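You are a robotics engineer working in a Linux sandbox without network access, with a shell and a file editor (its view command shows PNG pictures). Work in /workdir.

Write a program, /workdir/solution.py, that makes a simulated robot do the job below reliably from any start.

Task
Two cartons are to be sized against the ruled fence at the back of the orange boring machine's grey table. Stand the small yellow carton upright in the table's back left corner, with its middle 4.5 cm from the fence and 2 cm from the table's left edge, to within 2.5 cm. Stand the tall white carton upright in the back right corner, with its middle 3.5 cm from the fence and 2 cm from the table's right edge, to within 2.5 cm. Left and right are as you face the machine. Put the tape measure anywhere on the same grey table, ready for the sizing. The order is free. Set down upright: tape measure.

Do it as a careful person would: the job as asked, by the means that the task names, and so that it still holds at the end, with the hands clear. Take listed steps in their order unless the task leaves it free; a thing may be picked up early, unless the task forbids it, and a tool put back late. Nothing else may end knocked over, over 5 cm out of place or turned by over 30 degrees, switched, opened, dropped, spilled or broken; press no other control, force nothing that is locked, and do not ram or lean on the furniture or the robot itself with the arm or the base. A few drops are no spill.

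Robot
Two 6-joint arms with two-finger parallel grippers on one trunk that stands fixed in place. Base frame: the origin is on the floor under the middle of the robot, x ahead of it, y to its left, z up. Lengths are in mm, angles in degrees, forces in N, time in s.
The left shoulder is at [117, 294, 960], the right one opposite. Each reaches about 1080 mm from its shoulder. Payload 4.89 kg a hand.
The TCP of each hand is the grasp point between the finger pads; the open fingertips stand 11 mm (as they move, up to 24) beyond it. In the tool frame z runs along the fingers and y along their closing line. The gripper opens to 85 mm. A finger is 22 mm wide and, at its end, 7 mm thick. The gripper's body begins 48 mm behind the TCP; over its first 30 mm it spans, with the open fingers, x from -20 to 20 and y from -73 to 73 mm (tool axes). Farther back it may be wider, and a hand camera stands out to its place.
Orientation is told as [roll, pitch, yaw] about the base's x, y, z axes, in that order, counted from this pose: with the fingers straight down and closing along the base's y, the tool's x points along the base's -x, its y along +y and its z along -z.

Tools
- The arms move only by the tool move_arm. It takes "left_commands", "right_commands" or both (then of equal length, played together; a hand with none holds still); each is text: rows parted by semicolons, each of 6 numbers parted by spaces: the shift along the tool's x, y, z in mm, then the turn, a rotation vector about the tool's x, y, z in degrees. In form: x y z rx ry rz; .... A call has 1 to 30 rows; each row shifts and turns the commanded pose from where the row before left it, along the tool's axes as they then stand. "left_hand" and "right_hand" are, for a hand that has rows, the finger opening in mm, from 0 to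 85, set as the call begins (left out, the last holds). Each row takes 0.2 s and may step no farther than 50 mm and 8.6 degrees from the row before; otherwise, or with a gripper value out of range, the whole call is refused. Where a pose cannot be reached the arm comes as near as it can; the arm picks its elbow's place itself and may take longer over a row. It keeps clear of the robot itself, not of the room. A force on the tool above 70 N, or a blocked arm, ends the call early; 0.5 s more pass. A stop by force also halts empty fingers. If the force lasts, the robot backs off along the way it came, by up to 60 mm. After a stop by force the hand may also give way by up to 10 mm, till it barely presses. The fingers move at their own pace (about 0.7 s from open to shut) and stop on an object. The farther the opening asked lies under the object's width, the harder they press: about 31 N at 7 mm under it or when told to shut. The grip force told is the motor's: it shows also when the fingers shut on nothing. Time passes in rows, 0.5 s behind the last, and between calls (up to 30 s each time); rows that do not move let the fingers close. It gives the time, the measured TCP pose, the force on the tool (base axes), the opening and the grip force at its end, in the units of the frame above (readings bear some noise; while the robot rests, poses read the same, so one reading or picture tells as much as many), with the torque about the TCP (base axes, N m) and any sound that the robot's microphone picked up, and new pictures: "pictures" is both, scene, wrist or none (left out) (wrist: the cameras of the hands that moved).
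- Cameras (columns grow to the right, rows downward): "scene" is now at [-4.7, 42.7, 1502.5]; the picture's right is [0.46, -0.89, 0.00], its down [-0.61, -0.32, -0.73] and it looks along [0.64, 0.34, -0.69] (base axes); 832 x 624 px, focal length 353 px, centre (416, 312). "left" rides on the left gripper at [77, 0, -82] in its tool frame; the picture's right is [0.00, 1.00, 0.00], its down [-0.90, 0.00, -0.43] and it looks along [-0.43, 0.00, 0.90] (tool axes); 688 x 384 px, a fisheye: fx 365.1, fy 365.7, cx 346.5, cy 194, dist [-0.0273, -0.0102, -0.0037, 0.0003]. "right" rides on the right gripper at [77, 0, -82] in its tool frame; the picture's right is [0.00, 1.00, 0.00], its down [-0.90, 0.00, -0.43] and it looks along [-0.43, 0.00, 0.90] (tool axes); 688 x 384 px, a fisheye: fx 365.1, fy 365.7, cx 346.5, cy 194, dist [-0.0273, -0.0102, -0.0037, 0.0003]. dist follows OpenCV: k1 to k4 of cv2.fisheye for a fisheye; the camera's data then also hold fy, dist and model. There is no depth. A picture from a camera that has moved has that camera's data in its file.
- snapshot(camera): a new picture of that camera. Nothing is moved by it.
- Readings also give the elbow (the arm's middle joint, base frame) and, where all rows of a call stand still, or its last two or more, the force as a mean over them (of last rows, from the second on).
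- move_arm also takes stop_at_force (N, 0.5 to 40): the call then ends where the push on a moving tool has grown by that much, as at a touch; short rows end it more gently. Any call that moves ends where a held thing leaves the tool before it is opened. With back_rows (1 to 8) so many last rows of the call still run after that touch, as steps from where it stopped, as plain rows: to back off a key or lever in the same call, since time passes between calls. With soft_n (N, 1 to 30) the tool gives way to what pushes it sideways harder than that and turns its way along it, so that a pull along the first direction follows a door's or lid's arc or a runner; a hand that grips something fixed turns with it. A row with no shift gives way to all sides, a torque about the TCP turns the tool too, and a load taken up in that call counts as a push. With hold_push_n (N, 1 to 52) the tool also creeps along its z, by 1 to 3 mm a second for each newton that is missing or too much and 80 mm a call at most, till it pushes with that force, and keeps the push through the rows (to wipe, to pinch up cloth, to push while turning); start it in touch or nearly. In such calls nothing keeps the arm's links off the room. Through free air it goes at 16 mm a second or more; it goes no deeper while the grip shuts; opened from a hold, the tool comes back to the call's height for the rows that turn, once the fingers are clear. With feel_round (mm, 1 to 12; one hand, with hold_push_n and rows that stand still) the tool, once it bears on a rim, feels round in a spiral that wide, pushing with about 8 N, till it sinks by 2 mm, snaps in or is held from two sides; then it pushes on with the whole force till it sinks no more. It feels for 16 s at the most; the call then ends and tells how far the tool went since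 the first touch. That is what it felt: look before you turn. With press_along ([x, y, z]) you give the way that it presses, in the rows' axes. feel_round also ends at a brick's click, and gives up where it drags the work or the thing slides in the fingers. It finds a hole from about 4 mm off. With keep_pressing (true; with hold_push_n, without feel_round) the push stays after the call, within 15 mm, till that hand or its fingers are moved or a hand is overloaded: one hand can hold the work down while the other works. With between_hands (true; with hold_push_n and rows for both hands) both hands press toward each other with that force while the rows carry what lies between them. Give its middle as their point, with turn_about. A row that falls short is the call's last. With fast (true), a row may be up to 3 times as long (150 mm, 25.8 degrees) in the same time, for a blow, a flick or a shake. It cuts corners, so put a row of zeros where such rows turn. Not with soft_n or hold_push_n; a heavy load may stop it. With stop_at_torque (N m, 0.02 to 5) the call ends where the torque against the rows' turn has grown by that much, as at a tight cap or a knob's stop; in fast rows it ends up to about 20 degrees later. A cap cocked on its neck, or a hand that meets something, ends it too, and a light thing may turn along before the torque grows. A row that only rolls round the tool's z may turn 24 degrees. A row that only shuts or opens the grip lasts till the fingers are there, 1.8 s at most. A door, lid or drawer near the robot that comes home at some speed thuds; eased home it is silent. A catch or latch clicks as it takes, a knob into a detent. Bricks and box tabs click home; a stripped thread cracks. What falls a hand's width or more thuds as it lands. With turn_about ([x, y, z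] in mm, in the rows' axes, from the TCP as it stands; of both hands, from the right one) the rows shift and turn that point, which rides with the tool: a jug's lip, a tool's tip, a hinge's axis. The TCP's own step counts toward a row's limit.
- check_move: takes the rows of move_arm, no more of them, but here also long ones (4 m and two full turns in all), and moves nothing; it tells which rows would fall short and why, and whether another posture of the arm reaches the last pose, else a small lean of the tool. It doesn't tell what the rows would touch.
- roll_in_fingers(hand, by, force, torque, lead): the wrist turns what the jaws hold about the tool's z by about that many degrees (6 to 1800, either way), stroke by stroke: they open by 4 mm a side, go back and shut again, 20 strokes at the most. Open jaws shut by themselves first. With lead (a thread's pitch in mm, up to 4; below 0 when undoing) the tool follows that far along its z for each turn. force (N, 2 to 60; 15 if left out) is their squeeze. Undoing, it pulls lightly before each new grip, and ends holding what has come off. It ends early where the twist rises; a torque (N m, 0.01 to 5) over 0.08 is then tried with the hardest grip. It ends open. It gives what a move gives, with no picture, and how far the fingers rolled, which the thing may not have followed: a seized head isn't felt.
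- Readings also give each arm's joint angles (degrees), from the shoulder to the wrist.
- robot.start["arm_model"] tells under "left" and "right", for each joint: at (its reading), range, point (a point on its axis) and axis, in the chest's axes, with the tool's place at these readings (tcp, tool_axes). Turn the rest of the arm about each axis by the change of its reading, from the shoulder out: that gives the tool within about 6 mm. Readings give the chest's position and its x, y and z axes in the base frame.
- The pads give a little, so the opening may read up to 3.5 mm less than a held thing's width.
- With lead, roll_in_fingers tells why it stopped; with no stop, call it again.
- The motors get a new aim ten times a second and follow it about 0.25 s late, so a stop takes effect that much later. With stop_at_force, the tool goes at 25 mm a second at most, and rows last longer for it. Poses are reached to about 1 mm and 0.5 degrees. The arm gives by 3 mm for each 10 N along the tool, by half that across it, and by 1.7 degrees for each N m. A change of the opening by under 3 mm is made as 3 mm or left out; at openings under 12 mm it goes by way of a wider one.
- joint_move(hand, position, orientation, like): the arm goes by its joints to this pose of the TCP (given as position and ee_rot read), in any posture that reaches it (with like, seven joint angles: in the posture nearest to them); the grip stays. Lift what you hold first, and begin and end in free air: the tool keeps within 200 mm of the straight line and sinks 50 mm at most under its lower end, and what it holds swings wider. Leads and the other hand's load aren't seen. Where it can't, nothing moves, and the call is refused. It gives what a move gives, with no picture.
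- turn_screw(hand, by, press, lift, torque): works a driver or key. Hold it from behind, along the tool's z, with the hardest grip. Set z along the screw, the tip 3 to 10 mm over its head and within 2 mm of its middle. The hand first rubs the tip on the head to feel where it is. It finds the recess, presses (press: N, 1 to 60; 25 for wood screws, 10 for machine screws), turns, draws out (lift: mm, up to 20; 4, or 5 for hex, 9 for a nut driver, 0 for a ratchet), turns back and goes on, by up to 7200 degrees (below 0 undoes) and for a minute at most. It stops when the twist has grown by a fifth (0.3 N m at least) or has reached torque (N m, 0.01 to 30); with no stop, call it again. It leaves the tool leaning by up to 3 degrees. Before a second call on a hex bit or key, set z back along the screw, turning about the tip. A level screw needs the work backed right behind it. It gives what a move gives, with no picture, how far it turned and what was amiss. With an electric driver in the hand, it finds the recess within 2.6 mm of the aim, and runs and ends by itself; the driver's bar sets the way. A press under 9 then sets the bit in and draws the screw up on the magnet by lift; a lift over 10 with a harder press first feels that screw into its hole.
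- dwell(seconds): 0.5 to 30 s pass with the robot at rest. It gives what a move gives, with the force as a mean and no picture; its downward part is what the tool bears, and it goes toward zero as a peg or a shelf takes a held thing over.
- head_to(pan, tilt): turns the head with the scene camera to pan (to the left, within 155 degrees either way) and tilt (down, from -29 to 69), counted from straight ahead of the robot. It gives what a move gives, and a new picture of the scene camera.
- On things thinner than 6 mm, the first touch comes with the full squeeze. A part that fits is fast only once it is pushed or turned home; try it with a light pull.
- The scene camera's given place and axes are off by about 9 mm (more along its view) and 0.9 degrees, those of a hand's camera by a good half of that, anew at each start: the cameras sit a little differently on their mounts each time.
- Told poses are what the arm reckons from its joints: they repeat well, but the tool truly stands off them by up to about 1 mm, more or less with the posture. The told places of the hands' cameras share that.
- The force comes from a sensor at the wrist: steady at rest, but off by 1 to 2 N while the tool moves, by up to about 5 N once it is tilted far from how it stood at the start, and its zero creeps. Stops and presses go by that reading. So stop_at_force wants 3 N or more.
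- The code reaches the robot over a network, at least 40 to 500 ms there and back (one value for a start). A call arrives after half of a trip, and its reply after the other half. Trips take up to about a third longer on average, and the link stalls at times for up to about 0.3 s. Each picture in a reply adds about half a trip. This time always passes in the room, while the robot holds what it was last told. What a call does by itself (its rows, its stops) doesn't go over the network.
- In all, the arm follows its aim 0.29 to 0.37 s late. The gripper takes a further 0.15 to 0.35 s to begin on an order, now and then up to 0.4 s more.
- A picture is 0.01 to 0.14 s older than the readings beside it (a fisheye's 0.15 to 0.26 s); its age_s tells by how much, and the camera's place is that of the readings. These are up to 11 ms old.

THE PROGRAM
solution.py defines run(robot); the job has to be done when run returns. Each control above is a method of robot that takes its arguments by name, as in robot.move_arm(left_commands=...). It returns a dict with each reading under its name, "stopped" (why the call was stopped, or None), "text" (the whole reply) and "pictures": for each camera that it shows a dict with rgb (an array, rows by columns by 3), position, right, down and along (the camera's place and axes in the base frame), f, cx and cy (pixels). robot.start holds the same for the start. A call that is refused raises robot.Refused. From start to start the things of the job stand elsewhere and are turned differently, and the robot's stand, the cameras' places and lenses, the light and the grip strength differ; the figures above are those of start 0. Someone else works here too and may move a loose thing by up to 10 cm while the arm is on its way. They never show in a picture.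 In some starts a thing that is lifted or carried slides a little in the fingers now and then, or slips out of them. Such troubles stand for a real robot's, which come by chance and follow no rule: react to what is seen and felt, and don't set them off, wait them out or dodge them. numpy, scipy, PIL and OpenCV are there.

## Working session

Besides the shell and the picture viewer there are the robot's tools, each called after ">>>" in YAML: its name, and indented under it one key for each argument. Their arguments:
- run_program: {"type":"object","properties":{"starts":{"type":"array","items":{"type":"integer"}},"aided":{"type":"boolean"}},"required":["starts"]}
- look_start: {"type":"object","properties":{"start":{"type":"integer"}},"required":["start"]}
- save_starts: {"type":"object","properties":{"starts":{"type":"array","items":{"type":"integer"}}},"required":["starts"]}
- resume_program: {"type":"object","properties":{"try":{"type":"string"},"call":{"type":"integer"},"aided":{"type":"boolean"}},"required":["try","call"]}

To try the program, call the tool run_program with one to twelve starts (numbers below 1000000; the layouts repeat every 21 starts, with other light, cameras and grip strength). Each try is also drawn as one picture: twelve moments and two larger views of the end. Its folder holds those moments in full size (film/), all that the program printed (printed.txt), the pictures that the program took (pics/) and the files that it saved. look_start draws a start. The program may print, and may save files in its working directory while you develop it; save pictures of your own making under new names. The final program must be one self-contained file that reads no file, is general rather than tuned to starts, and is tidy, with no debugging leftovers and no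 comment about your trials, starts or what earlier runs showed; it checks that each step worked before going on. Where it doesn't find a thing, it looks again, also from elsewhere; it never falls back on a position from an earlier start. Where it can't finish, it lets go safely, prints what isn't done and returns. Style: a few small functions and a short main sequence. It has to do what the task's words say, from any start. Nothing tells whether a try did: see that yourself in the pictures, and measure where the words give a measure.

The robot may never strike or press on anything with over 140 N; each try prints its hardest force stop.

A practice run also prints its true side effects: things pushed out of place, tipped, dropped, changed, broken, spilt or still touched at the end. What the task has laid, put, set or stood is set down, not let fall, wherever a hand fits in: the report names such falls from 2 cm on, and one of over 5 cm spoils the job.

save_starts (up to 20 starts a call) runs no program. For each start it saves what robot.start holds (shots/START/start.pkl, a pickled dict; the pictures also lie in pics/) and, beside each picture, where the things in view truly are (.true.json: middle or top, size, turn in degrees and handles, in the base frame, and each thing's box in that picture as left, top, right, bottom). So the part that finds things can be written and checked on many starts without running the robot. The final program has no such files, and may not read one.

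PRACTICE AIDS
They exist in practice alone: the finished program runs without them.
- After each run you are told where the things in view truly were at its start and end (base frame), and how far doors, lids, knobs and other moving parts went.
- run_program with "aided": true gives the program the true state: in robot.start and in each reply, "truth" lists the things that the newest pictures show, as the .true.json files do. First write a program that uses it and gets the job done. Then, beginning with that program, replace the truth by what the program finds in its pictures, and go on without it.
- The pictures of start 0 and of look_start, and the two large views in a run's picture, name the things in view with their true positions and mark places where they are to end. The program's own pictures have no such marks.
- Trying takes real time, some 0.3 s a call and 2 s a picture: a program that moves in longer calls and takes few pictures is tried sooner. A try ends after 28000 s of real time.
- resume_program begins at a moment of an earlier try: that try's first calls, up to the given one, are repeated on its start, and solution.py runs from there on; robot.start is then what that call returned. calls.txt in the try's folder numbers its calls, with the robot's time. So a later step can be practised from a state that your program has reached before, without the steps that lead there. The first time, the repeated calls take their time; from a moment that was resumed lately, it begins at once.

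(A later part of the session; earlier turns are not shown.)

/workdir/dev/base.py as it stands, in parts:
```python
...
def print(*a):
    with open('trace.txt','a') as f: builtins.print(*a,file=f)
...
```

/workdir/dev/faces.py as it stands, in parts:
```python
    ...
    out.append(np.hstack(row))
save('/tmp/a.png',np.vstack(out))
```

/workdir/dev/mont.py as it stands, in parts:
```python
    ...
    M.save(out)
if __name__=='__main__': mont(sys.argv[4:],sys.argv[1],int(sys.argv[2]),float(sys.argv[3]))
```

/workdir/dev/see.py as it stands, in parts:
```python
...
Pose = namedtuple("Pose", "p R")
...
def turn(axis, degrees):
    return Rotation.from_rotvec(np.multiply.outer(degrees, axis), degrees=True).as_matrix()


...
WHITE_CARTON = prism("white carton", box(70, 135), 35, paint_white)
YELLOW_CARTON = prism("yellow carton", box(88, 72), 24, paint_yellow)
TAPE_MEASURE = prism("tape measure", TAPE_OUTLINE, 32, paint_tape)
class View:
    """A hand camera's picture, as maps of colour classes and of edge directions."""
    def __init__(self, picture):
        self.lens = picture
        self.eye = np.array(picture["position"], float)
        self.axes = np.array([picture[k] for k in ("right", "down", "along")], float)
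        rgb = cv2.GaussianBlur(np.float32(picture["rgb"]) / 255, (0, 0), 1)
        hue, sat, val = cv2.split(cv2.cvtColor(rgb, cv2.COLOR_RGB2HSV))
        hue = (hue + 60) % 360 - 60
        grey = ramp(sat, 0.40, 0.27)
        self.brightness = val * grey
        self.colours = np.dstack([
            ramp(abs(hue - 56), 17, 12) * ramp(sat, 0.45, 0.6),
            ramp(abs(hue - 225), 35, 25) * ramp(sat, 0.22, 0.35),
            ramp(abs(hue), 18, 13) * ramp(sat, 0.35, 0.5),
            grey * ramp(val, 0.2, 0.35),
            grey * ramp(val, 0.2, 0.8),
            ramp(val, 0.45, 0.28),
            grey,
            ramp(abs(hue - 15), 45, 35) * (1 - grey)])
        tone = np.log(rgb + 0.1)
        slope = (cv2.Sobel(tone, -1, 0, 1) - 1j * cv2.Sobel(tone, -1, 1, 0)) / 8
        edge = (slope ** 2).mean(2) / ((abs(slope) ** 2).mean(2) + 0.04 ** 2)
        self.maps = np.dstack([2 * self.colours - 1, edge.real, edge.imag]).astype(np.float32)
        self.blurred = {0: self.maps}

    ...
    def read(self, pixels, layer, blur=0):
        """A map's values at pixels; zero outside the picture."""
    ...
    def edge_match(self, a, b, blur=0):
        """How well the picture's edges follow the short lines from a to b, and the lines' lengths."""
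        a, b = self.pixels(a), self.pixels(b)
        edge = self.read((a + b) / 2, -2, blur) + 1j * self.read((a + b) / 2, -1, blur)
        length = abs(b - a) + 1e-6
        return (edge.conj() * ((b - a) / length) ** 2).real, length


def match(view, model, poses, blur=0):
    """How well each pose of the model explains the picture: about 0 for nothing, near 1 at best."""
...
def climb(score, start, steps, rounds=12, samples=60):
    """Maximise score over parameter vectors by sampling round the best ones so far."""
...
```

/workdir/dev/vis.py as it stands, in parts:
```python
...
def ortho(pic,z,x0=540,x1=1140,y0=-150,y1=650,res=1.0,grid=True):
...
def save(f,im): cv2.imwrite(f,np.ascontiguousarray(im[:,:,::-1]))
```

>>> run_program:
  starts: [4,8,12,15,17,19]
  aided: true

```text
start 4: the program ran to its end; ended at 27 s after 19 calls; force stops 0; side effects: none; picture: runs/007_start4/film.png
truly, at the start (base frame, mm): bouillon box middle [837.0, 614.0, 896.0], turned 180.0 degrees; hinge borer table top [910.0, 250.0, 900.0], turned -90.0 degrees; sash stop box middle [639.0, 257.0, 927.0], turned 180.0 degrees; tape measure middle [626.0, 391.0, 893.0], turned 96.0 degrees
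truly, at the end (base frame, mm): bouillon box middle [837.0, 614.0, 896.0], turned 180.0 degrees; hinge borer table top [910.0, 250.0, 900.0], turned -90.0 degrees; sash stop box middle [639.0, 257.0, 927.0], turned 180.0 degrees; tape measure middle [626.0, 391.0, 893.0], turned 96.0 degrees; hinge borer left fence stop middle [1047.0, 460.0, 921.0], slid to 55.0 (shut 0.0, open 140.0); dowel borer lever middle [1025.0, 860.0, 1102.0], turned to -0.0 degrees (shut 0.0, open 50.0); oak rail middle [645.0, 950.0, 888.0], turned -90.0 degrees; dowel borer cord middle [1090.0, 684.0, 890.0]; cherry cleat middle [675.0, -410.0, 907.0], turned -86.0 degrees; maple rail middle [645.0, 950.0, 869.0], turned -90.0 degrees; maple cleat middle [675.0, -410.0, 888.0], turned -88.0 degrees; dowel borer bit middle [932.0, 950.0, 920.0], turned to -0.0 degrees (shut 0.0, open 360.0); oak cleat middle [675.0, -410.0, 869.0], turned -90.0 degrees; drill press power switch middle [849.0, -395.0, 1262.0], turned to -0.0 degrees (shut 0.0, open 50.0); hinge borer bit middle [985.0, 250.0, 1055.0], turned to 0.0 degrees (shut 0.0, open 360.0); hinge borer quill middle [985.0, 250.0, 1140.0], slid to -0.0 (shut 0.0, open 92.0)
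truly, parts that move: hinge borer power switch turns from 0 (shut) to 50 (open) degrees: -0 at the start, -0 to -0 on the way, -0 at the end; hinge borer quill slides from 0 (shut) to 92 (open) mm: -0 at the start, -0 to -0 on the way, -0 at the end; hinge borer bit turns from 0 (shut) to 360 (open) degrees: 0 at the start, 0 to 0 on the way, 0 at the end; hinge borer lever turns from 0 (shut) to 65 (open) degrees: -0 at the start, -0 to -0 on the way, -0 at the end; hinge borer left fence stop slides from 0 (shut) to 140 (open) mm: 55 at the start, 55 to 55 on the way, 55 at the end; hinge borer right fence stop slides from 0 (shut) to 140 (open) mm: 55 at the start, 55 to 55 on the way, 55 at the end; dowel borer lever turns from 0 (shut) to 50 (open) degrees: -0 at the start, -0 to -0 on the way, -0 at the end; dowel borer bit turns from 0 (shut) to 360 (open) degrees: -0 at the start, -0 to -0 on the way, -0 at the end

start 8: the program ran to its end; ended at 23 s after 19 calls; force stops 0; side effects: none; picture: runs/007_start8/film.png
truly, at the start (base frame, mm): bouillon box middle [672.0, 436.0, 896.0], turned 180.0 degrees; hinge borer table top [960.0, 300.0, 900.0], turned -90.0 degrees; sash stop box middle [671.0, 190.0, 927.0], turned 180.0 degrees; tape measure middle [680.0, 305.0, 893.0], turned -88.0 degrees; shop rag middle [797.0, -62.0, 861.0], its own corners [[687.0, 53.0, 861.0], [665.0, -145.0, 861.0], [900.0, -172.0, 861.0], [924.0, 26.0, 860.0]], 100% lying open
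truly, at the end (base frame, mm): bouillon box middle [672.0, 436.0, 896.0], turned 180.0 degrees; hinge borer table top [960.0, 300.0, 900.0], turned -90.0 degrees; sash stop box middle [671.0, 190.0, 927.0], turned 180.0 degrees; tape measure middle [680.0, 305.0, 893.0], turned -88.0 degrees; hinge borer power switch middle [959.0, 250.0, 1167.0], turned to -0.0 degrees (shut 0.0, open 50.0); cherry cleat middle [725.0, -360.0, 907.0], turned -86.0 degrees; maple cleat middle [725.0, -360.0, 888.0], turned -88.0 degrees; hinge borer bit middle [1035.0, 300.0, 1055.0], turned to 0.0 degrees (shut 0.0, open 360.0); hinge borer quill middle [1035.0, 300.0, 1140.0], slid to -0.0 (shut 0.0, open 92.0)
truly, parts that move: hinge borer power switch turns from 0 (shut) to 50 (open) degrees: -0 at the start, -0 to -0 on the way, -0 at the end; hinge borer quill slides from 0 (shut) to 92 (open) mm: -0 at the start, -0 to -0 on the way, -0 at the end; hinge borer bit turns from 0 (shut) to 360 (open) degrees: 0 at the start, 0 to 0 on the way, 0 at the end; hinge borer lever turns from 0 (shut) to 65 (open) degrees: -0 at the start, -0 to -0 on the way, -0 at the end; hinge borer left fence stop slides from 0 (shut) to 140 (open) mm: 55 at the start, 55 to 55 on the way, 55 at the end; hinge borer right fence stop slides from 0 (shut) to 140 (open) mm: 55 at the start, 55 to 55 on the way, 55 at the end

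start 12: the program ran to its end; ended at 33 s after 19 calls; force stops 0; side effects: none; picture: runs/007_start12/film.png
truly, at the start (base frame, mm): bouillon box middle [684.0, 665.0, 896.0], turned 180.0 degrees; hinge borer table top [910.0, 250.0, 900.0], turned -90.0 degrees; sash stop box middle [639.0, 260.0, 927.0], turned 180.0 degrees; tape measure middle [645.0, 565.0, 893.0], turned 55.0 degrees; shop rag middle [747.0, -112.0, 861.0], its own corners [[637.0, 3.0, 861.0], [615.0, -195.0, 861.0], [850.0, -222.0, 861.0], [874.0, -24.0, 860.0]], 100% lying open
truly, at the end (base frame, mm): bouillon box middle [684.0, 665.0, 896.0], turned 180.0 degrees; hinge borer table top [910.0, 250.0, 900.0], turned -90.0 degrees; sash stop box middle [639.0, 260.0, 927.0], turned 180.0 degrees; tape measure middle [645.0, 565.0, 893.0], turned 55.0 degrees; oak rail middle [645.0, 950.0, 888.0], turned -90.0 degrees; maple rail middle [645.0, 950.0, 869.0], turned -90.0 degrees; cherry cleat middle [675.0, -410.0, 907.0], turned -86.0 degrees; maple cleat middle [675.0, -410.0, 888.0], turned -88.0 degrees; oak cleat middle [675.0, -410.0, 869.0], turned -90.0 degrees; drill press power switch middle [849.0, -395.0, 1262.0], turned to -0.0 degrees (shut 0.0, open 50.0); dowel borer lever middle [1025.0, 860.0, 1102.0], turned to -0.0 degrees (shut 0.0, open 50.0); dowel borer bit middle [932.0, 950.0, 920.0], turned to -0.0 degrees (shut 0.0, open 360.0)
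truly, parts that move: hinge borer power switch turns from 0 (shut) to 50 (open) degrees: -0 at the start, -0 to -0 on the way, -0 at the end; hinge borer quill slides from 0 (shut) to 92 (open) mm: -0 at the start, -0 to -0 on the way, -0 at the end; hinge borer bit turns from 0 (shut) to 360 (open) degrees: 0 at the start, 0 to 0 on the way, 0 at the end; hinge borer lever turns from 0 (shut) to 65 (open) degrees: -0 at the start, -0 to -0 on the way, -0 at the end; hinge borer left fence stop slides from 0 (shut) to 140 (open) mm: 55 at the start, 55 to 55 on the way, 55 at the end; hinge borer right fence stop slides from 0 (shut) to 140 (open) mm: 55 at the start, 55 to 55 on the way, 55 at the end; dowel borer lever turns from 0 (shut) to 50 (open) degrees: -0 at the start, -0 to -0 on the way, -0 at the end; dowel borer bit turns from 0 (shut) to 360 (open) degrees: -0 at the start, -0 to -0 on the way, -0 at the end

start 15: the program ran to its end; ended at 25 s after 19 calls; force stops 0; side effects: none; picture: runs/007_start15/film.png
truly, at the start (base frame, mm): bouillon box middle [762.0, 712.0, 896.0], turned 180.0 degrees; hinge borer table top [910.0, 250.0, 900.0], turned -90.0 degrees; sash stop box middle [610.0, 237.0, 927.0], turned 180.0 degrees; tape measure middle [753.0, 570.0, 893.0], turned 77.0 degrees
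truly, at the end (base frame, mm): bouillon box middle [762.0, 712.0, 896.0], turned 180.0 degrees; hinge borer table top [910.0, 250.0, 900.0], turned -90.0 degrees; sash stop box middle [610.0, 237.0, 927.0], turned 180.0 degrees; tape measure middle [753.0, 570.0, 893.0], turned 77.0 degrees; oak rail middle [645.0, 950.0, 888.0], turned -90.0 degrees; maple rail middle [645.0, 950.0, 869.0], turned -90.0 degrees; dowel borer lever middle [1025.0, 860.0, 1102.0], turned to -0.0 degrees (shut 0.0, open 50.0); dowel borer bit middle [932.0, 950.0, 920.0], turned to -0.0 degrees (shut 0.0, open 360.0); cherry cleat middle [675.0, -410.0, 907.0], turned -86.0 degrees; maple cleat middle [675.0, -410.0, 888.0], turned -88.0 degrees; dowel borer quill middle [995.0, 950.0, 920.0], slid to -0.0 (shut 0.0, open 40.0); oak cleat middle [675.0, -410.0, 869.0], turned -90.0 degrees; drill press power switch middle [849.0, -395.0, 1262.0], turned to -0.0 degrees (shut 0.0, open 50.0); dowel borer cord middle [1090.0, 684.0, 890.0]
truly, parts that move: hinge borer power switch turns from 0 (shut) to 50 (open) degrees: -0 at the start, -0 to -0 on the way, -0 at the end; hinge borer quill slides from 0 (shut) to 92 (open) mm: -0 at the start, -0 to -0 on the way, -0 at the end; hinge borer bit turns from 0 (shut) to 360 (open) degrees: 0 at the start, 0 to 0 on the way, 0 at the end; hinge borer lever turns from 0 (shut) to 65 (open) degrees: -0 at the start, -0 to -0 on the way, -0 at the end; hinge borer left fence stop slides from 0 (shut) to 140 (open) mm: 55 at the start, 55 to 55 on the way, 55 at the end; hinge borer right fence stop slides from 0 (shut) to 140 (open) mm: 55 at the start, 55 to 55 on the way, 55 at the end; dowel borer lever turns from 0 (shut) to 50 (open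) degrees: -0 at the start, -0 to -0 on the way, -0 at the end; dowel borer bit turns from 0 (shut) to 360 (open) degrees: -0 at the start, -0 to -0 on the way, -0 at the end

start 17: the program ran to its end; ended at 27 s after 19 calls; force stops 0; side effects: none; picture: runs/007_start17/film.png
truly, at the start (base frame, mm): bouillon box middle [807.0, 711.0, 896.0], turned 180.0 degrees; hinge borer table top [910.0, 250.0, 900.0], turned -90.0 degrees; sash stop box middle [640.0, 230.0, 927.0], turned 180.0 degrees; tape measure middle [726.0, 561.0, 893.0], turned -6.0 degrees; shop rag middle [747.0, -112.0, 861.0], its own corners [[637.0, 3.0, 861.0], [615.0, -195.0, 861.0], [850.0, -222.0, 861.0], [874.0, -24.0, 860.0]], 100% lying open
truly, at the end (base frame, mm): bouillon box middle [807.0, 711.0, 896.0], turned 180.0 degrees; hinge borer table top [910.0, 250.0, 900.0], turned -90.0 degrees; sash stop box middle [640.0, 230.0, 927.0], turned 180.0 degrees; tape measure middle [726.0, 561.0, 893.0], turned -6.0 degrees; oak rail middle [645.0, 950.0, 888.0], turned -90.0 degrees; maple rail middle [645.0, 950.0, 869.0], turned -90.0 degrees; dowel borer lever middle [1025.0, 860.0, 1102.0], turned to -0.0 degrees (shut 0.0, open 50.0); dowel borer bit middle [932.0, 950.0, 920.0], turned to -0.0 degrees (shut 0.0, open 360.0); dowel borer quill middle [995.0, 950.0, 920.0], slid to -0.0 (shut 0.0, open 40.0); cherry cleat middle [675.0, -410.0, 907.0], turned -86.0 degrees; dowel borer cord middle [1090.0, 684.0, 890.0]; maple cleat middle [675.0, -410.0, 888.0], turned -88.0 degrees; oak cleat middle [675.0, -410.0, 869.0], turned -90.0 degrees; dowel borer power switch middle [918.0, 1070.0, 926.0], turned to -0.0 degrees (shut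 0.0, open 50.0); hinge borer left fence stop middle [1047.0, 460.0, 921.0], slid to 55.0 (shut 0.0, open 140.0)
truly, parts that move: hinge borer power switch turns from 0 (shut) to 50 (open) degrees: -0 at the start, -0 to -0 on the way, -0 at the end; hinge borer quill slides from 0 (shut) to 92 (open) mm: -0 at the start, -0 to -0 on the way, -0 at the end; hinge borer bit turns from 0 (shut) to 360 (open) degrees: 0 at the start, 0 to 0 on the way, 0 at the end; hinge borer lever turns from 0 (shut) to 65 (open) degrees: -0 at the start, -0 to -0 on the way, -0 at the end; hinge borer left fence stop slides from 0 (shut) to 140 (open) mm: 55 at the start, 55 to 55 on the way, 55 at the end; hinge borer right fence stop slides from 0 (shut) to 140 (open) mm: 55 at the start, 55 to 55 on the way, 55 at the end; dowel borer lever turns from 0 (shut) to 50 (open) degrees: -0 at the start, -0 to -0 on the way, -0 at the end; dowel borer bit turns from 0 (shut) to 360 (open) degrees: -0 at the start, -0 to -0 on the way, -0 at the end

start 19: the program ran to its end; ended at 29 s after 19 calls; force stops 0; side effects: none; picture: runs/007_start19/film.png
truly, at the start (base frame, mm): bouillon box middle [709.0, 630.0, 896.0], turned 180.0 degrees; hinge borer table top [910.0, 300.0, 900.0], turned -90.0 degrees; sash stop box middle [615.0, 238.0, 927.0], turned 180.0 degrees; tape measure middle [613.0, 142.0, 893.0], turned 124.0 degrees
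truly, at the end (base frame, mm): bouillon box middle [709.0, 630.0, 896.0], turned 180.0 degrees; hinge borer table top [910.0, 300.0, 900.0], turned -90.0 degrees; sash stop box middle [615.0, 238.0, 927.0], turned 180.0 degrees; tape measure middle [613.0, 142.0, 893.0], turned 124.0 degrees; cherry cleat middle [675.0, -360.0, 907.0], turned -86.0 degrees; maple cleat middle [675.0, -360.0, 888.0], turned -88.0 degrees; oak rail middle [645.0, 1000.0, 888.0], turned -90.0 degrees; oak cleat middle [675.0, -360.0, 869.0], turned -90.0 degrees; maple rail middle [645.0, 1000.0, 869.0], turned -90.0 degrees; drill press power switch middle [849.0, -345.0, 1262.0], turned to -0.0 degrees (shut 0.0, open 50.0); hinge borer left fence stop middle [1047.0, 510.0, 921.0], slid to 55.0 (shut 0.0, open 140.0)
truly, parts that move: hinge borer power switch turns from 0 (shut) to 50 (open) degrees: -0 at the start, -0 to -0 on the way, -0 at the end; hinge borer quill slides from 0 (shut) to 92 (open) mm: -0 at the start, -0 to -0 on the way, -0 at the end; hinge borer bit turns from 0 (shut) to 360 (open) degrees: 0 at the start, 0 to 0 on the way, 0 at the end; hinge borer lever turns from 0 (shut) to 65 (open) degrees: -0 at the start, -0 to -0 on the way, -0 at the end; hinge borer left fence stop slides from 0 (shut) to 140 (open) mm: 55 at the start, 55 to 55 on the way, 55 at the end; hinge borer right fence stop slides from 0 (shut) to 140 (open) mm: 55 at the start, 55 to 55 on the way, 55 at the end; drill press power switch turns from 0 (shut) to 50 (open) degrees: -0 at the start, -0 to -0 on the way, -0 at the end
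```

```bash
cd /workdir/dev; cat > cal1.py <<'EOF'
from see import *; from logs import read,sheet; import glob,sys,time
from vis import ortho,save
M={'sash stop box':WHITE_CARTON,'bouillon box':YELLOW_CARTON,'tape measure':TAPE_MEASURE}
np.set_printoptions(precision=1,suppress=True,linewidth=200)
def segs(lines,step=12):
    out=[]
    for a,b in np.array(lines,float):
        p=np.linspace(a,b,int(np.linalg.norm(b-a)/step)); out+=list(zip(p[:-1],p[1:]))
    return np.array(out).transpose(1,0,2)
W=280
def remount(p,m):
    p=dict(p); A=np.array([p[k] for k in('right','down','along')])
    p['position']=p['position']-m[3:]@A; A=A@Rotation.from_rotvec(m[:3]@A,degrees=True).as_matrix()
    p['right'],p['down'],p['along']=A; return p
def fit(views,x0,lines,prior=1e-4):
    E=segs(lines)
    def score(q,blur):
        R=turn(Z,q[:,2]); p=np.c_[q[:,:2],np.full(len(q),900.)]; tot=0
        for v in views:
            Rm=Rotation.from_rotvec(q[:,3:6]@v.axes,degrees=True).as_matrix()
            pp=v.eye+np.einsum('hij,hj->hi',Rm,p-v.eye)+q[:,6:]@v.axes
            e,l=v.edge_match(*[a@(Rm@R).transpose(0,2,1)+pp[:,None] for a in E],blur); tot=tot+e.mean(1)
        return tot/len(views)-prior*((q[:,3:]/[.3,.3,.3,3,3,3])**2).sum(1)
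    q,s=climb(lambda q:score(q,4),x0,[5,5,1,.3,.3,.3,3,3,3],10,180)
    q,s=climb(lambda q:score(q,1.5),q,[2,2,.3,.2,.2,.2,2,2,2],25,180)
    return q,s
if __name__=='__main__':
  orth=[]
  for r in sorted(glob.glob('../runs/007_*')):
    L=read(r); tb=[t for t in L[0][3] if 'table' in t['name']][0]['top']
    V={l[0]:View(l[2]) for l in L[:6]}
    lines=[[(0,-W,0),(0,W,0)],[(0,-W,0),(350,-W,0)],[(0,W,0),(350,W,0)]]
    t0=time.time(); q,s=fit([V[k] for k in sys.argv[1].split(',')],[tb[0]-235,tb[1]]+[0]*7,lines)
    errs=[]
    for tag,c,p,tr,rd in L[6:]:
        t=[t for t in tr if t['name']==tag[:-4]][0]; m=M[t['name']]; c=np.array(t['centre'])
        for mm in (q[3:],):
            v=View(remount(p,mm))
            def sc(q,blur=0): return match(v,m,Pose(c+q*[1,1,0],turn(Z,t['yaw']+q[:,2])),blur)
            e,s2=climb(lambda q:sc(q,2),[0,0,0],[4,4,4],6); e,s2=climb(sc,e,[2,2,2]); errs.append(e[:2])
    print(r[-7:],q[:3]-[tb[0]-910,tb[1],0],'mount',q[3:],round(s,2),'errs',*errs,round(time.time()-t0,1))
    orth.append(ortho(remount(L[5][2],q[3:]),900,tb[0]+50,tb[0]+250,tb[1]+150,tb[1]+350,.5))
  save('/tmp/a.png',np.vstack([np.hstack(orth[:3]),np.hstack(orth[3:])]))
EOF
python3 cal1.py survey,c1,c2,c3; python3 cal1.py survey,c1,c3,c4,c5; python3 cal1.py survey,c1,c2,c3,c4,c5
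```

```text
start12 [675.5  -0.6   0.1] mount [-0.4  0.  -0.1  1.  -5.5  7.4] 0.5 errs [1.2 0.3] [1.6 1.3] [2.8 0.3] 0.6
start12 [675.6  -0.4   0.2] mount [-0.5  0.  -0.1  0.9 -5.8  7.4] 0.37 errs [1.  0.3] [1.2 1.5] [2.2 0.4] 0.6
start12 [675.5  -0.4   0.1] mount [-0.5  0.  -0.2  0.9 -6.8  7.3] 0.41 errs [1.4 0.3] [1.6 1.7] [2.7 0.2] 0.7Traceback (most recent call last):
  File "/workdir/dev/cal1.py", line 42, in <module>
    orth.append(ortho(remount(L[5][2],q[3:]),900,tb[0]+50,tb[0]+250,tb[1]+150,tb[1]+350,.5))
                ~~~~~^^^^^^^^^^^^^^^^^^^^^^^^^^^^^^^^^^^^^^^^^^^^^^^^^^^^^^^^^^^^^^^^^^^^^^
  File "/workdir/dev/vis.py", line 18, in ortho
    for x in range(int(np.ceil(x0/50)*50),x1,50):
             ~~~~~^^^^^^^^^^^^^^^^^^^^^^^^^^^^^^
TypeError: 'float' object cannot be interpreted as an integer
Traceback (most recent call last):
  File "/workdir/dev/cal1.py", line 42, in <module>
    orth.append(ortho(remount(L[5][2],q[3:]),900,tb[0]+50,tb[0]+250,tb[1]+150,tb[1]+350,.5))
                ~~~~~^^^^^^^^^^^^^^^^^^^^^^^^^^^^^^^^^^^^^^^^^^^^^^^^^^^^^^^^^^^^^^^^^^^^^^
  File "/workdir/dev/vis.py", line 18, in ortho
    for x in range(int(np.ceil(x0/50)*50),x1,50):
             ~~~~~^^^^^^^^^^^^^^^^^^^^^^^^^^^^^^
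TypeError: 'float' object cannot be interpreted as an integer
Traceback (most recent call last):
  File "/workdir/dev/cal1.py", line 42, in <module>
    orth.append(ortho(remount(L[5][2],q[3:]),900,tb[0]+50,tb[0]+250,tb[1]+150,tb[1]+350,.5))
                ~~~~~^^^^^^^^^^^^^^^^^^^^^^^^^^^^^^^^^^^^^^^^^^^^^^^^^^^^^^^^^^^^^^^^^^^^^^
  File "/workdir/dev/vis.py", line 18, in ortho
    for x in range(int(np.ceil(x0/50)*50),x1,50):
             ~~~~~^^^^^^^^^^^^^^^^^^^^^^^^^^^^^^
TypeError: 'float' object cannot be interpreted as an integer
```

```bash
cd /workdir/dev; sed -i "s/\[0\]\['top'\]$/[0]['top']; tb=[int(a) for a in tb]/" cal1.py; python3 cal1.py survey,c1,c2,c3;  python3 cal1.py survey,c1,c2,c3,c4,c5
```

```text
start12 [675.5  -0.6   0.1] mount [-0.4  0.  -0.1  1.  -5.5  7.4] 0.5 errs [1.2 0.3] [1.6 1.3] [2.8 0.3] 0.6
start15 [676.6  -0.6   0.2] mount [ 0.4 -0.8  0.1  0.3 -6.8  8.7] 0.52 errs [ 2.5 -1.5] [2.9 0.6] [ 4.6 -1.2] 0.5
start17 [674.8  -2.    0.3] mount [-0.2 -0.5  0.4 -0.7 -1.9  4.2] 0.49 errs [ 1.6 -1.8] [ 4.1 -2.1] [ 2.4 -0.7] 0.5
start19 [676.   -0.9   0.2] mount [-0.4 -0.6  0.1  0.3  0.7 -9.3] 0.51 errs [ 1.7 -2.5] [ 2.6 -2.2] [ 3.4 -2.4] 0.5
_start4 [676.8  -0.2   0.2] mount [ 0.3 -0.1  0.1  3.1 -9.2 -1.1] 0.5 errs [ 3.4 -1.2] [ 3.3 -0.8] [ 4.6 -1.2] 0.5
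_start8 [676.4   0.    0.4] mount [ 0.4 -0.2 -0.1  0.1 -4.4  4.8] 0.48 errs [ 1.5 -3.2] [3.2 0.2] [ 3.9 -0.1] 0.5
start12 [675.5  -0.4   0.1] mount [-0.5  0.  -0.2  0.9 -6.8  7.3] 0.41 errs [1.4 0.3] [1.6 1.7] [2.7 0.2] 0.6
start15 [676.6  -0.5   0. ] mount [ 0.4 -0.5  0.  -1.3 -7.   8.7] 0.43 errs [ 2.7 -1. ] [3.1 1. ] [ 4.7 -0.7] 0.6
start17 [674.8  -2.    0.3] mount [-0.2 -0.5  0.4 -0.9 -1.8  4. ] 0.41 errs [ 1.5 -1.8] [ 4. -2.] [ 2.8 -0.6] 0.6
start19 [676.   -1.8   0. ] mount [-0.5 -0.2  0.1 -2.3  0.4 -9.3] 0.41 errs [ 1.8 -1.4] [ 2.8 -1.2] [ 3.5 -1.3] 0.7
_start4 [676.8  -0.5   0. ] mount [ 0.2  0.   0.   1.9 -9.6 -1.2] 0.4 errs [ 3.6 -0.7] [ 3.5 -0.5] [ 4.8 -0.7] 0.7
_start8 [676.3  -0.8   0.3] mount [ 0.6  0.1 -0.1 -2.3 -2.7  4.5] 0.39 errs [ 0.5 -2.3] [2.3 0.2] [2.8 0.6] 0.6
```

View /tmp/a.png

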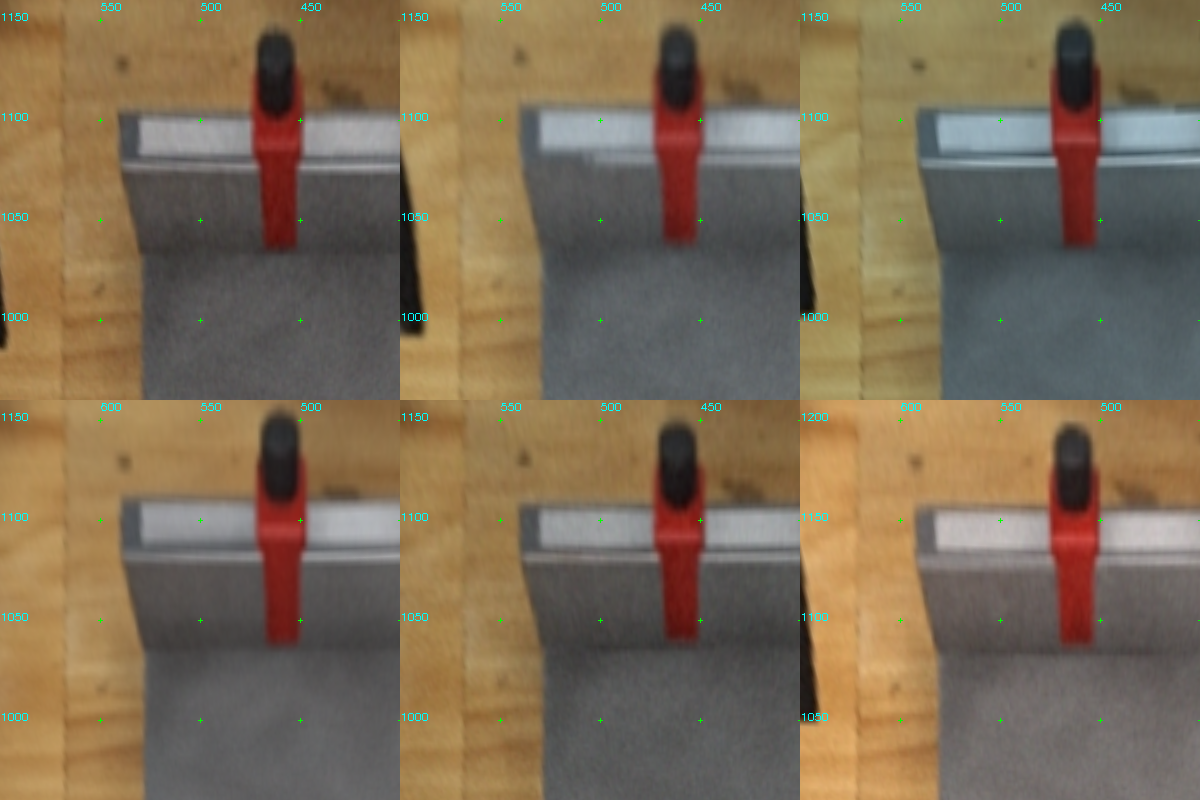

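```bash
cd /workdir/dev; cat > cal2.py <<'EOF'
from cal1 import *
Ls=[read(r) for r in sorted(glob.glob('../runs/007_*'))]
Vs=[{l[0]:View(l[2]) for l in L[:6]} for L in Ls]
def trial(lines,keys,prior=1e-4):
  Q=[];E=[]
  for L,V in zip(Ls,Vs):
    tb=[t for t in L[0][3] if 'table' in t['name']][0]['top']
    q,s=fit([V[k] for k in keys.split(',')],[tb[0]-235,tb[1]]+[0]*7,lines,prior); Q.append(np.r_[q-np.r_[tb[0]-910,tb[1],[0]*7],s*100])
    for tag,c,p,tr,rd in L[6:]:
        t=[t for t in tr if t['name']==tag[:-4]][0]; m=M[t['name']]; c=np.array(t['centre']); v=View(remount(p,q[3:]))
        def sc(q,blur=0): return match(v,m,Pose(c+q*[1,1,0],turn(Z,t['yaw']+q[:,2])),blur)
        e,s2=climb(lambda q:sc(q,2),[0,0,0],[4,4,4],6); e,s2=climb(sc,e,[2,2,2]); E.append(e[:2])
  Q=np.array(Q);E=np.array(E); print(keys,'mean',Q.mean(0),'sd',Q.std(0)[:3],'err mean',E.mean(0),'sd',E.std(0),'max',abs(E).max(0))
across=lambda x,z=0,w=W:[(x,-w,z),(x,w,z)]
sides=lambda w:[[(0,-w,0),(350,-w,0)],[(0,w,0),(350,w,0)]]
G=[across(x) for x in (70,130,190)]; F=[across(384,30)]
for name,lines in (('279',sides(279)+[across(0)]),('g',sides(280)+[across(1)]+G),('g279',sides(279)+[across(1)]+G),('gf',sides(279.5)+[across(1)]+G+F),('f',sides(279.5)+[across(1)]+F),('f2',sides(279.5)+[across(1)]+F+[across(362,30)])):
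    print(name)
    for keys in ('survey,c1,c2,c3','c1,c2,c3,c5'): trial(lines,keys)
EOF
python3 cal2.py
```

```text
279
survey,c1,c2,c3 mean [676.2  -0.7   0.2   0.1  -0.3   0.1   0.4  -4.    1.   50.3] sd [0.6 0.7 0.2] err mean [ 2.6 -0.9] sd [1.  1.1] max [4.9 3.3]
c1,c2,c3,c5 mean [676.2  -0.5   0.    0.1  -0.1  -0.   -0.9  -4.1   1.   42.7] sd [0.6 0.9 0.2] err mean [ 2.7 -0.6] sd [0.9 1.1] max [4.4 2.6]
g
survey,c1,c2,c3 mean [675.8  -1.    0.1   0.2  -0.2   0.   -0.   -2.5   1.2  44.8] sd [0.5 0.7 0.1] err mean [ 1.9 -1. ] sd [1.  1.1] max [3.5 3.5]
c1,c2,c3,c5 mean [675.7  -0.4  -0.2   0.3   0.1  -0.2  -2.6  -2.2   1.1  45.3] sd [0.4 0.6 0.2] err mean [ 1.8 -0.2] sd [1.1 1. ] max [3.2 2.2]
g279
survey,c1,c2,c3 mean [675.7  -1.    0.1   0.3  -0.2  -0.   -0.5  -2.2   0.3  45.1] sd [0.5 1.  0.2] err mean [ 1.8 -0.8] sd [1.1 1.1] max [3.9 3.4]
c1,c2,c3,c5 mean [675.7  -0.4  -0.1   0.3   0.   -0.2  -1.8  -1.9   0.3  45.4] sd [0.6 0.6 0.1] err mean [ 1.6 -0.5] sd [1.1 1. ] max [3.6 2.3]
gf
survey,c1,c2,c3 mean [675.7  -1.   -0.1   0.4  -0.1  -0.1  -1.2  -1.8   1.5  44. ] sd [0.5 0.8 0.2] err mean [ 1.8 -0.7] sd [1. 1.] max [3.5 2.5]
c1,c2,c3,c5 mean [675.7  -0.9  -0.    0.5   0.   -0.   -1.9  -0.9   1.7  44.2] sd [0.4 0.2 0.1] err mean [ 1.6 -0.5] sd [1.1 0.9] max [3.5 2.3]
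f
survey,c1,c2,c3 mean [675.   -1.    0.    0.2  -0.1  -0.   -1.   -3.4   2.   47.5] sd [0.7 0.7 0.1] err mean [ 2.6 -0.6] sd [1. 1.] max [4.4 2.5]
c1,c2,c3,c5 mean [675.   -0.8   0.1   0.2  -0.1   0.   -1.1  -3.5   2.2  42.2] sd [0.6 0.6 0.2] err mean [ 2.7 -0.6] sd [1.1 1. ] max [4.8 2.5]
f2
survey,c1,c2,c3 mean [675.1  -1.   -0.    0.2  -0.1  -0.1  -1.4  -3.3   1.9  41.1] sd [0.6 0.6 0.2] err mean [ 2.6 -0.5] sd [1.1 1.1] max [4.4 2.2]
c1,c2,c3,c5 mean [675.1  -0.9   0.    0.2  -0.    0.1  -1.5  -3.5   1.8  37.6] sd [0.7 0.4 0.2] err mean [ 2.9 -0.4] sd [1.1 1. ] max [4.9 2.4]
```

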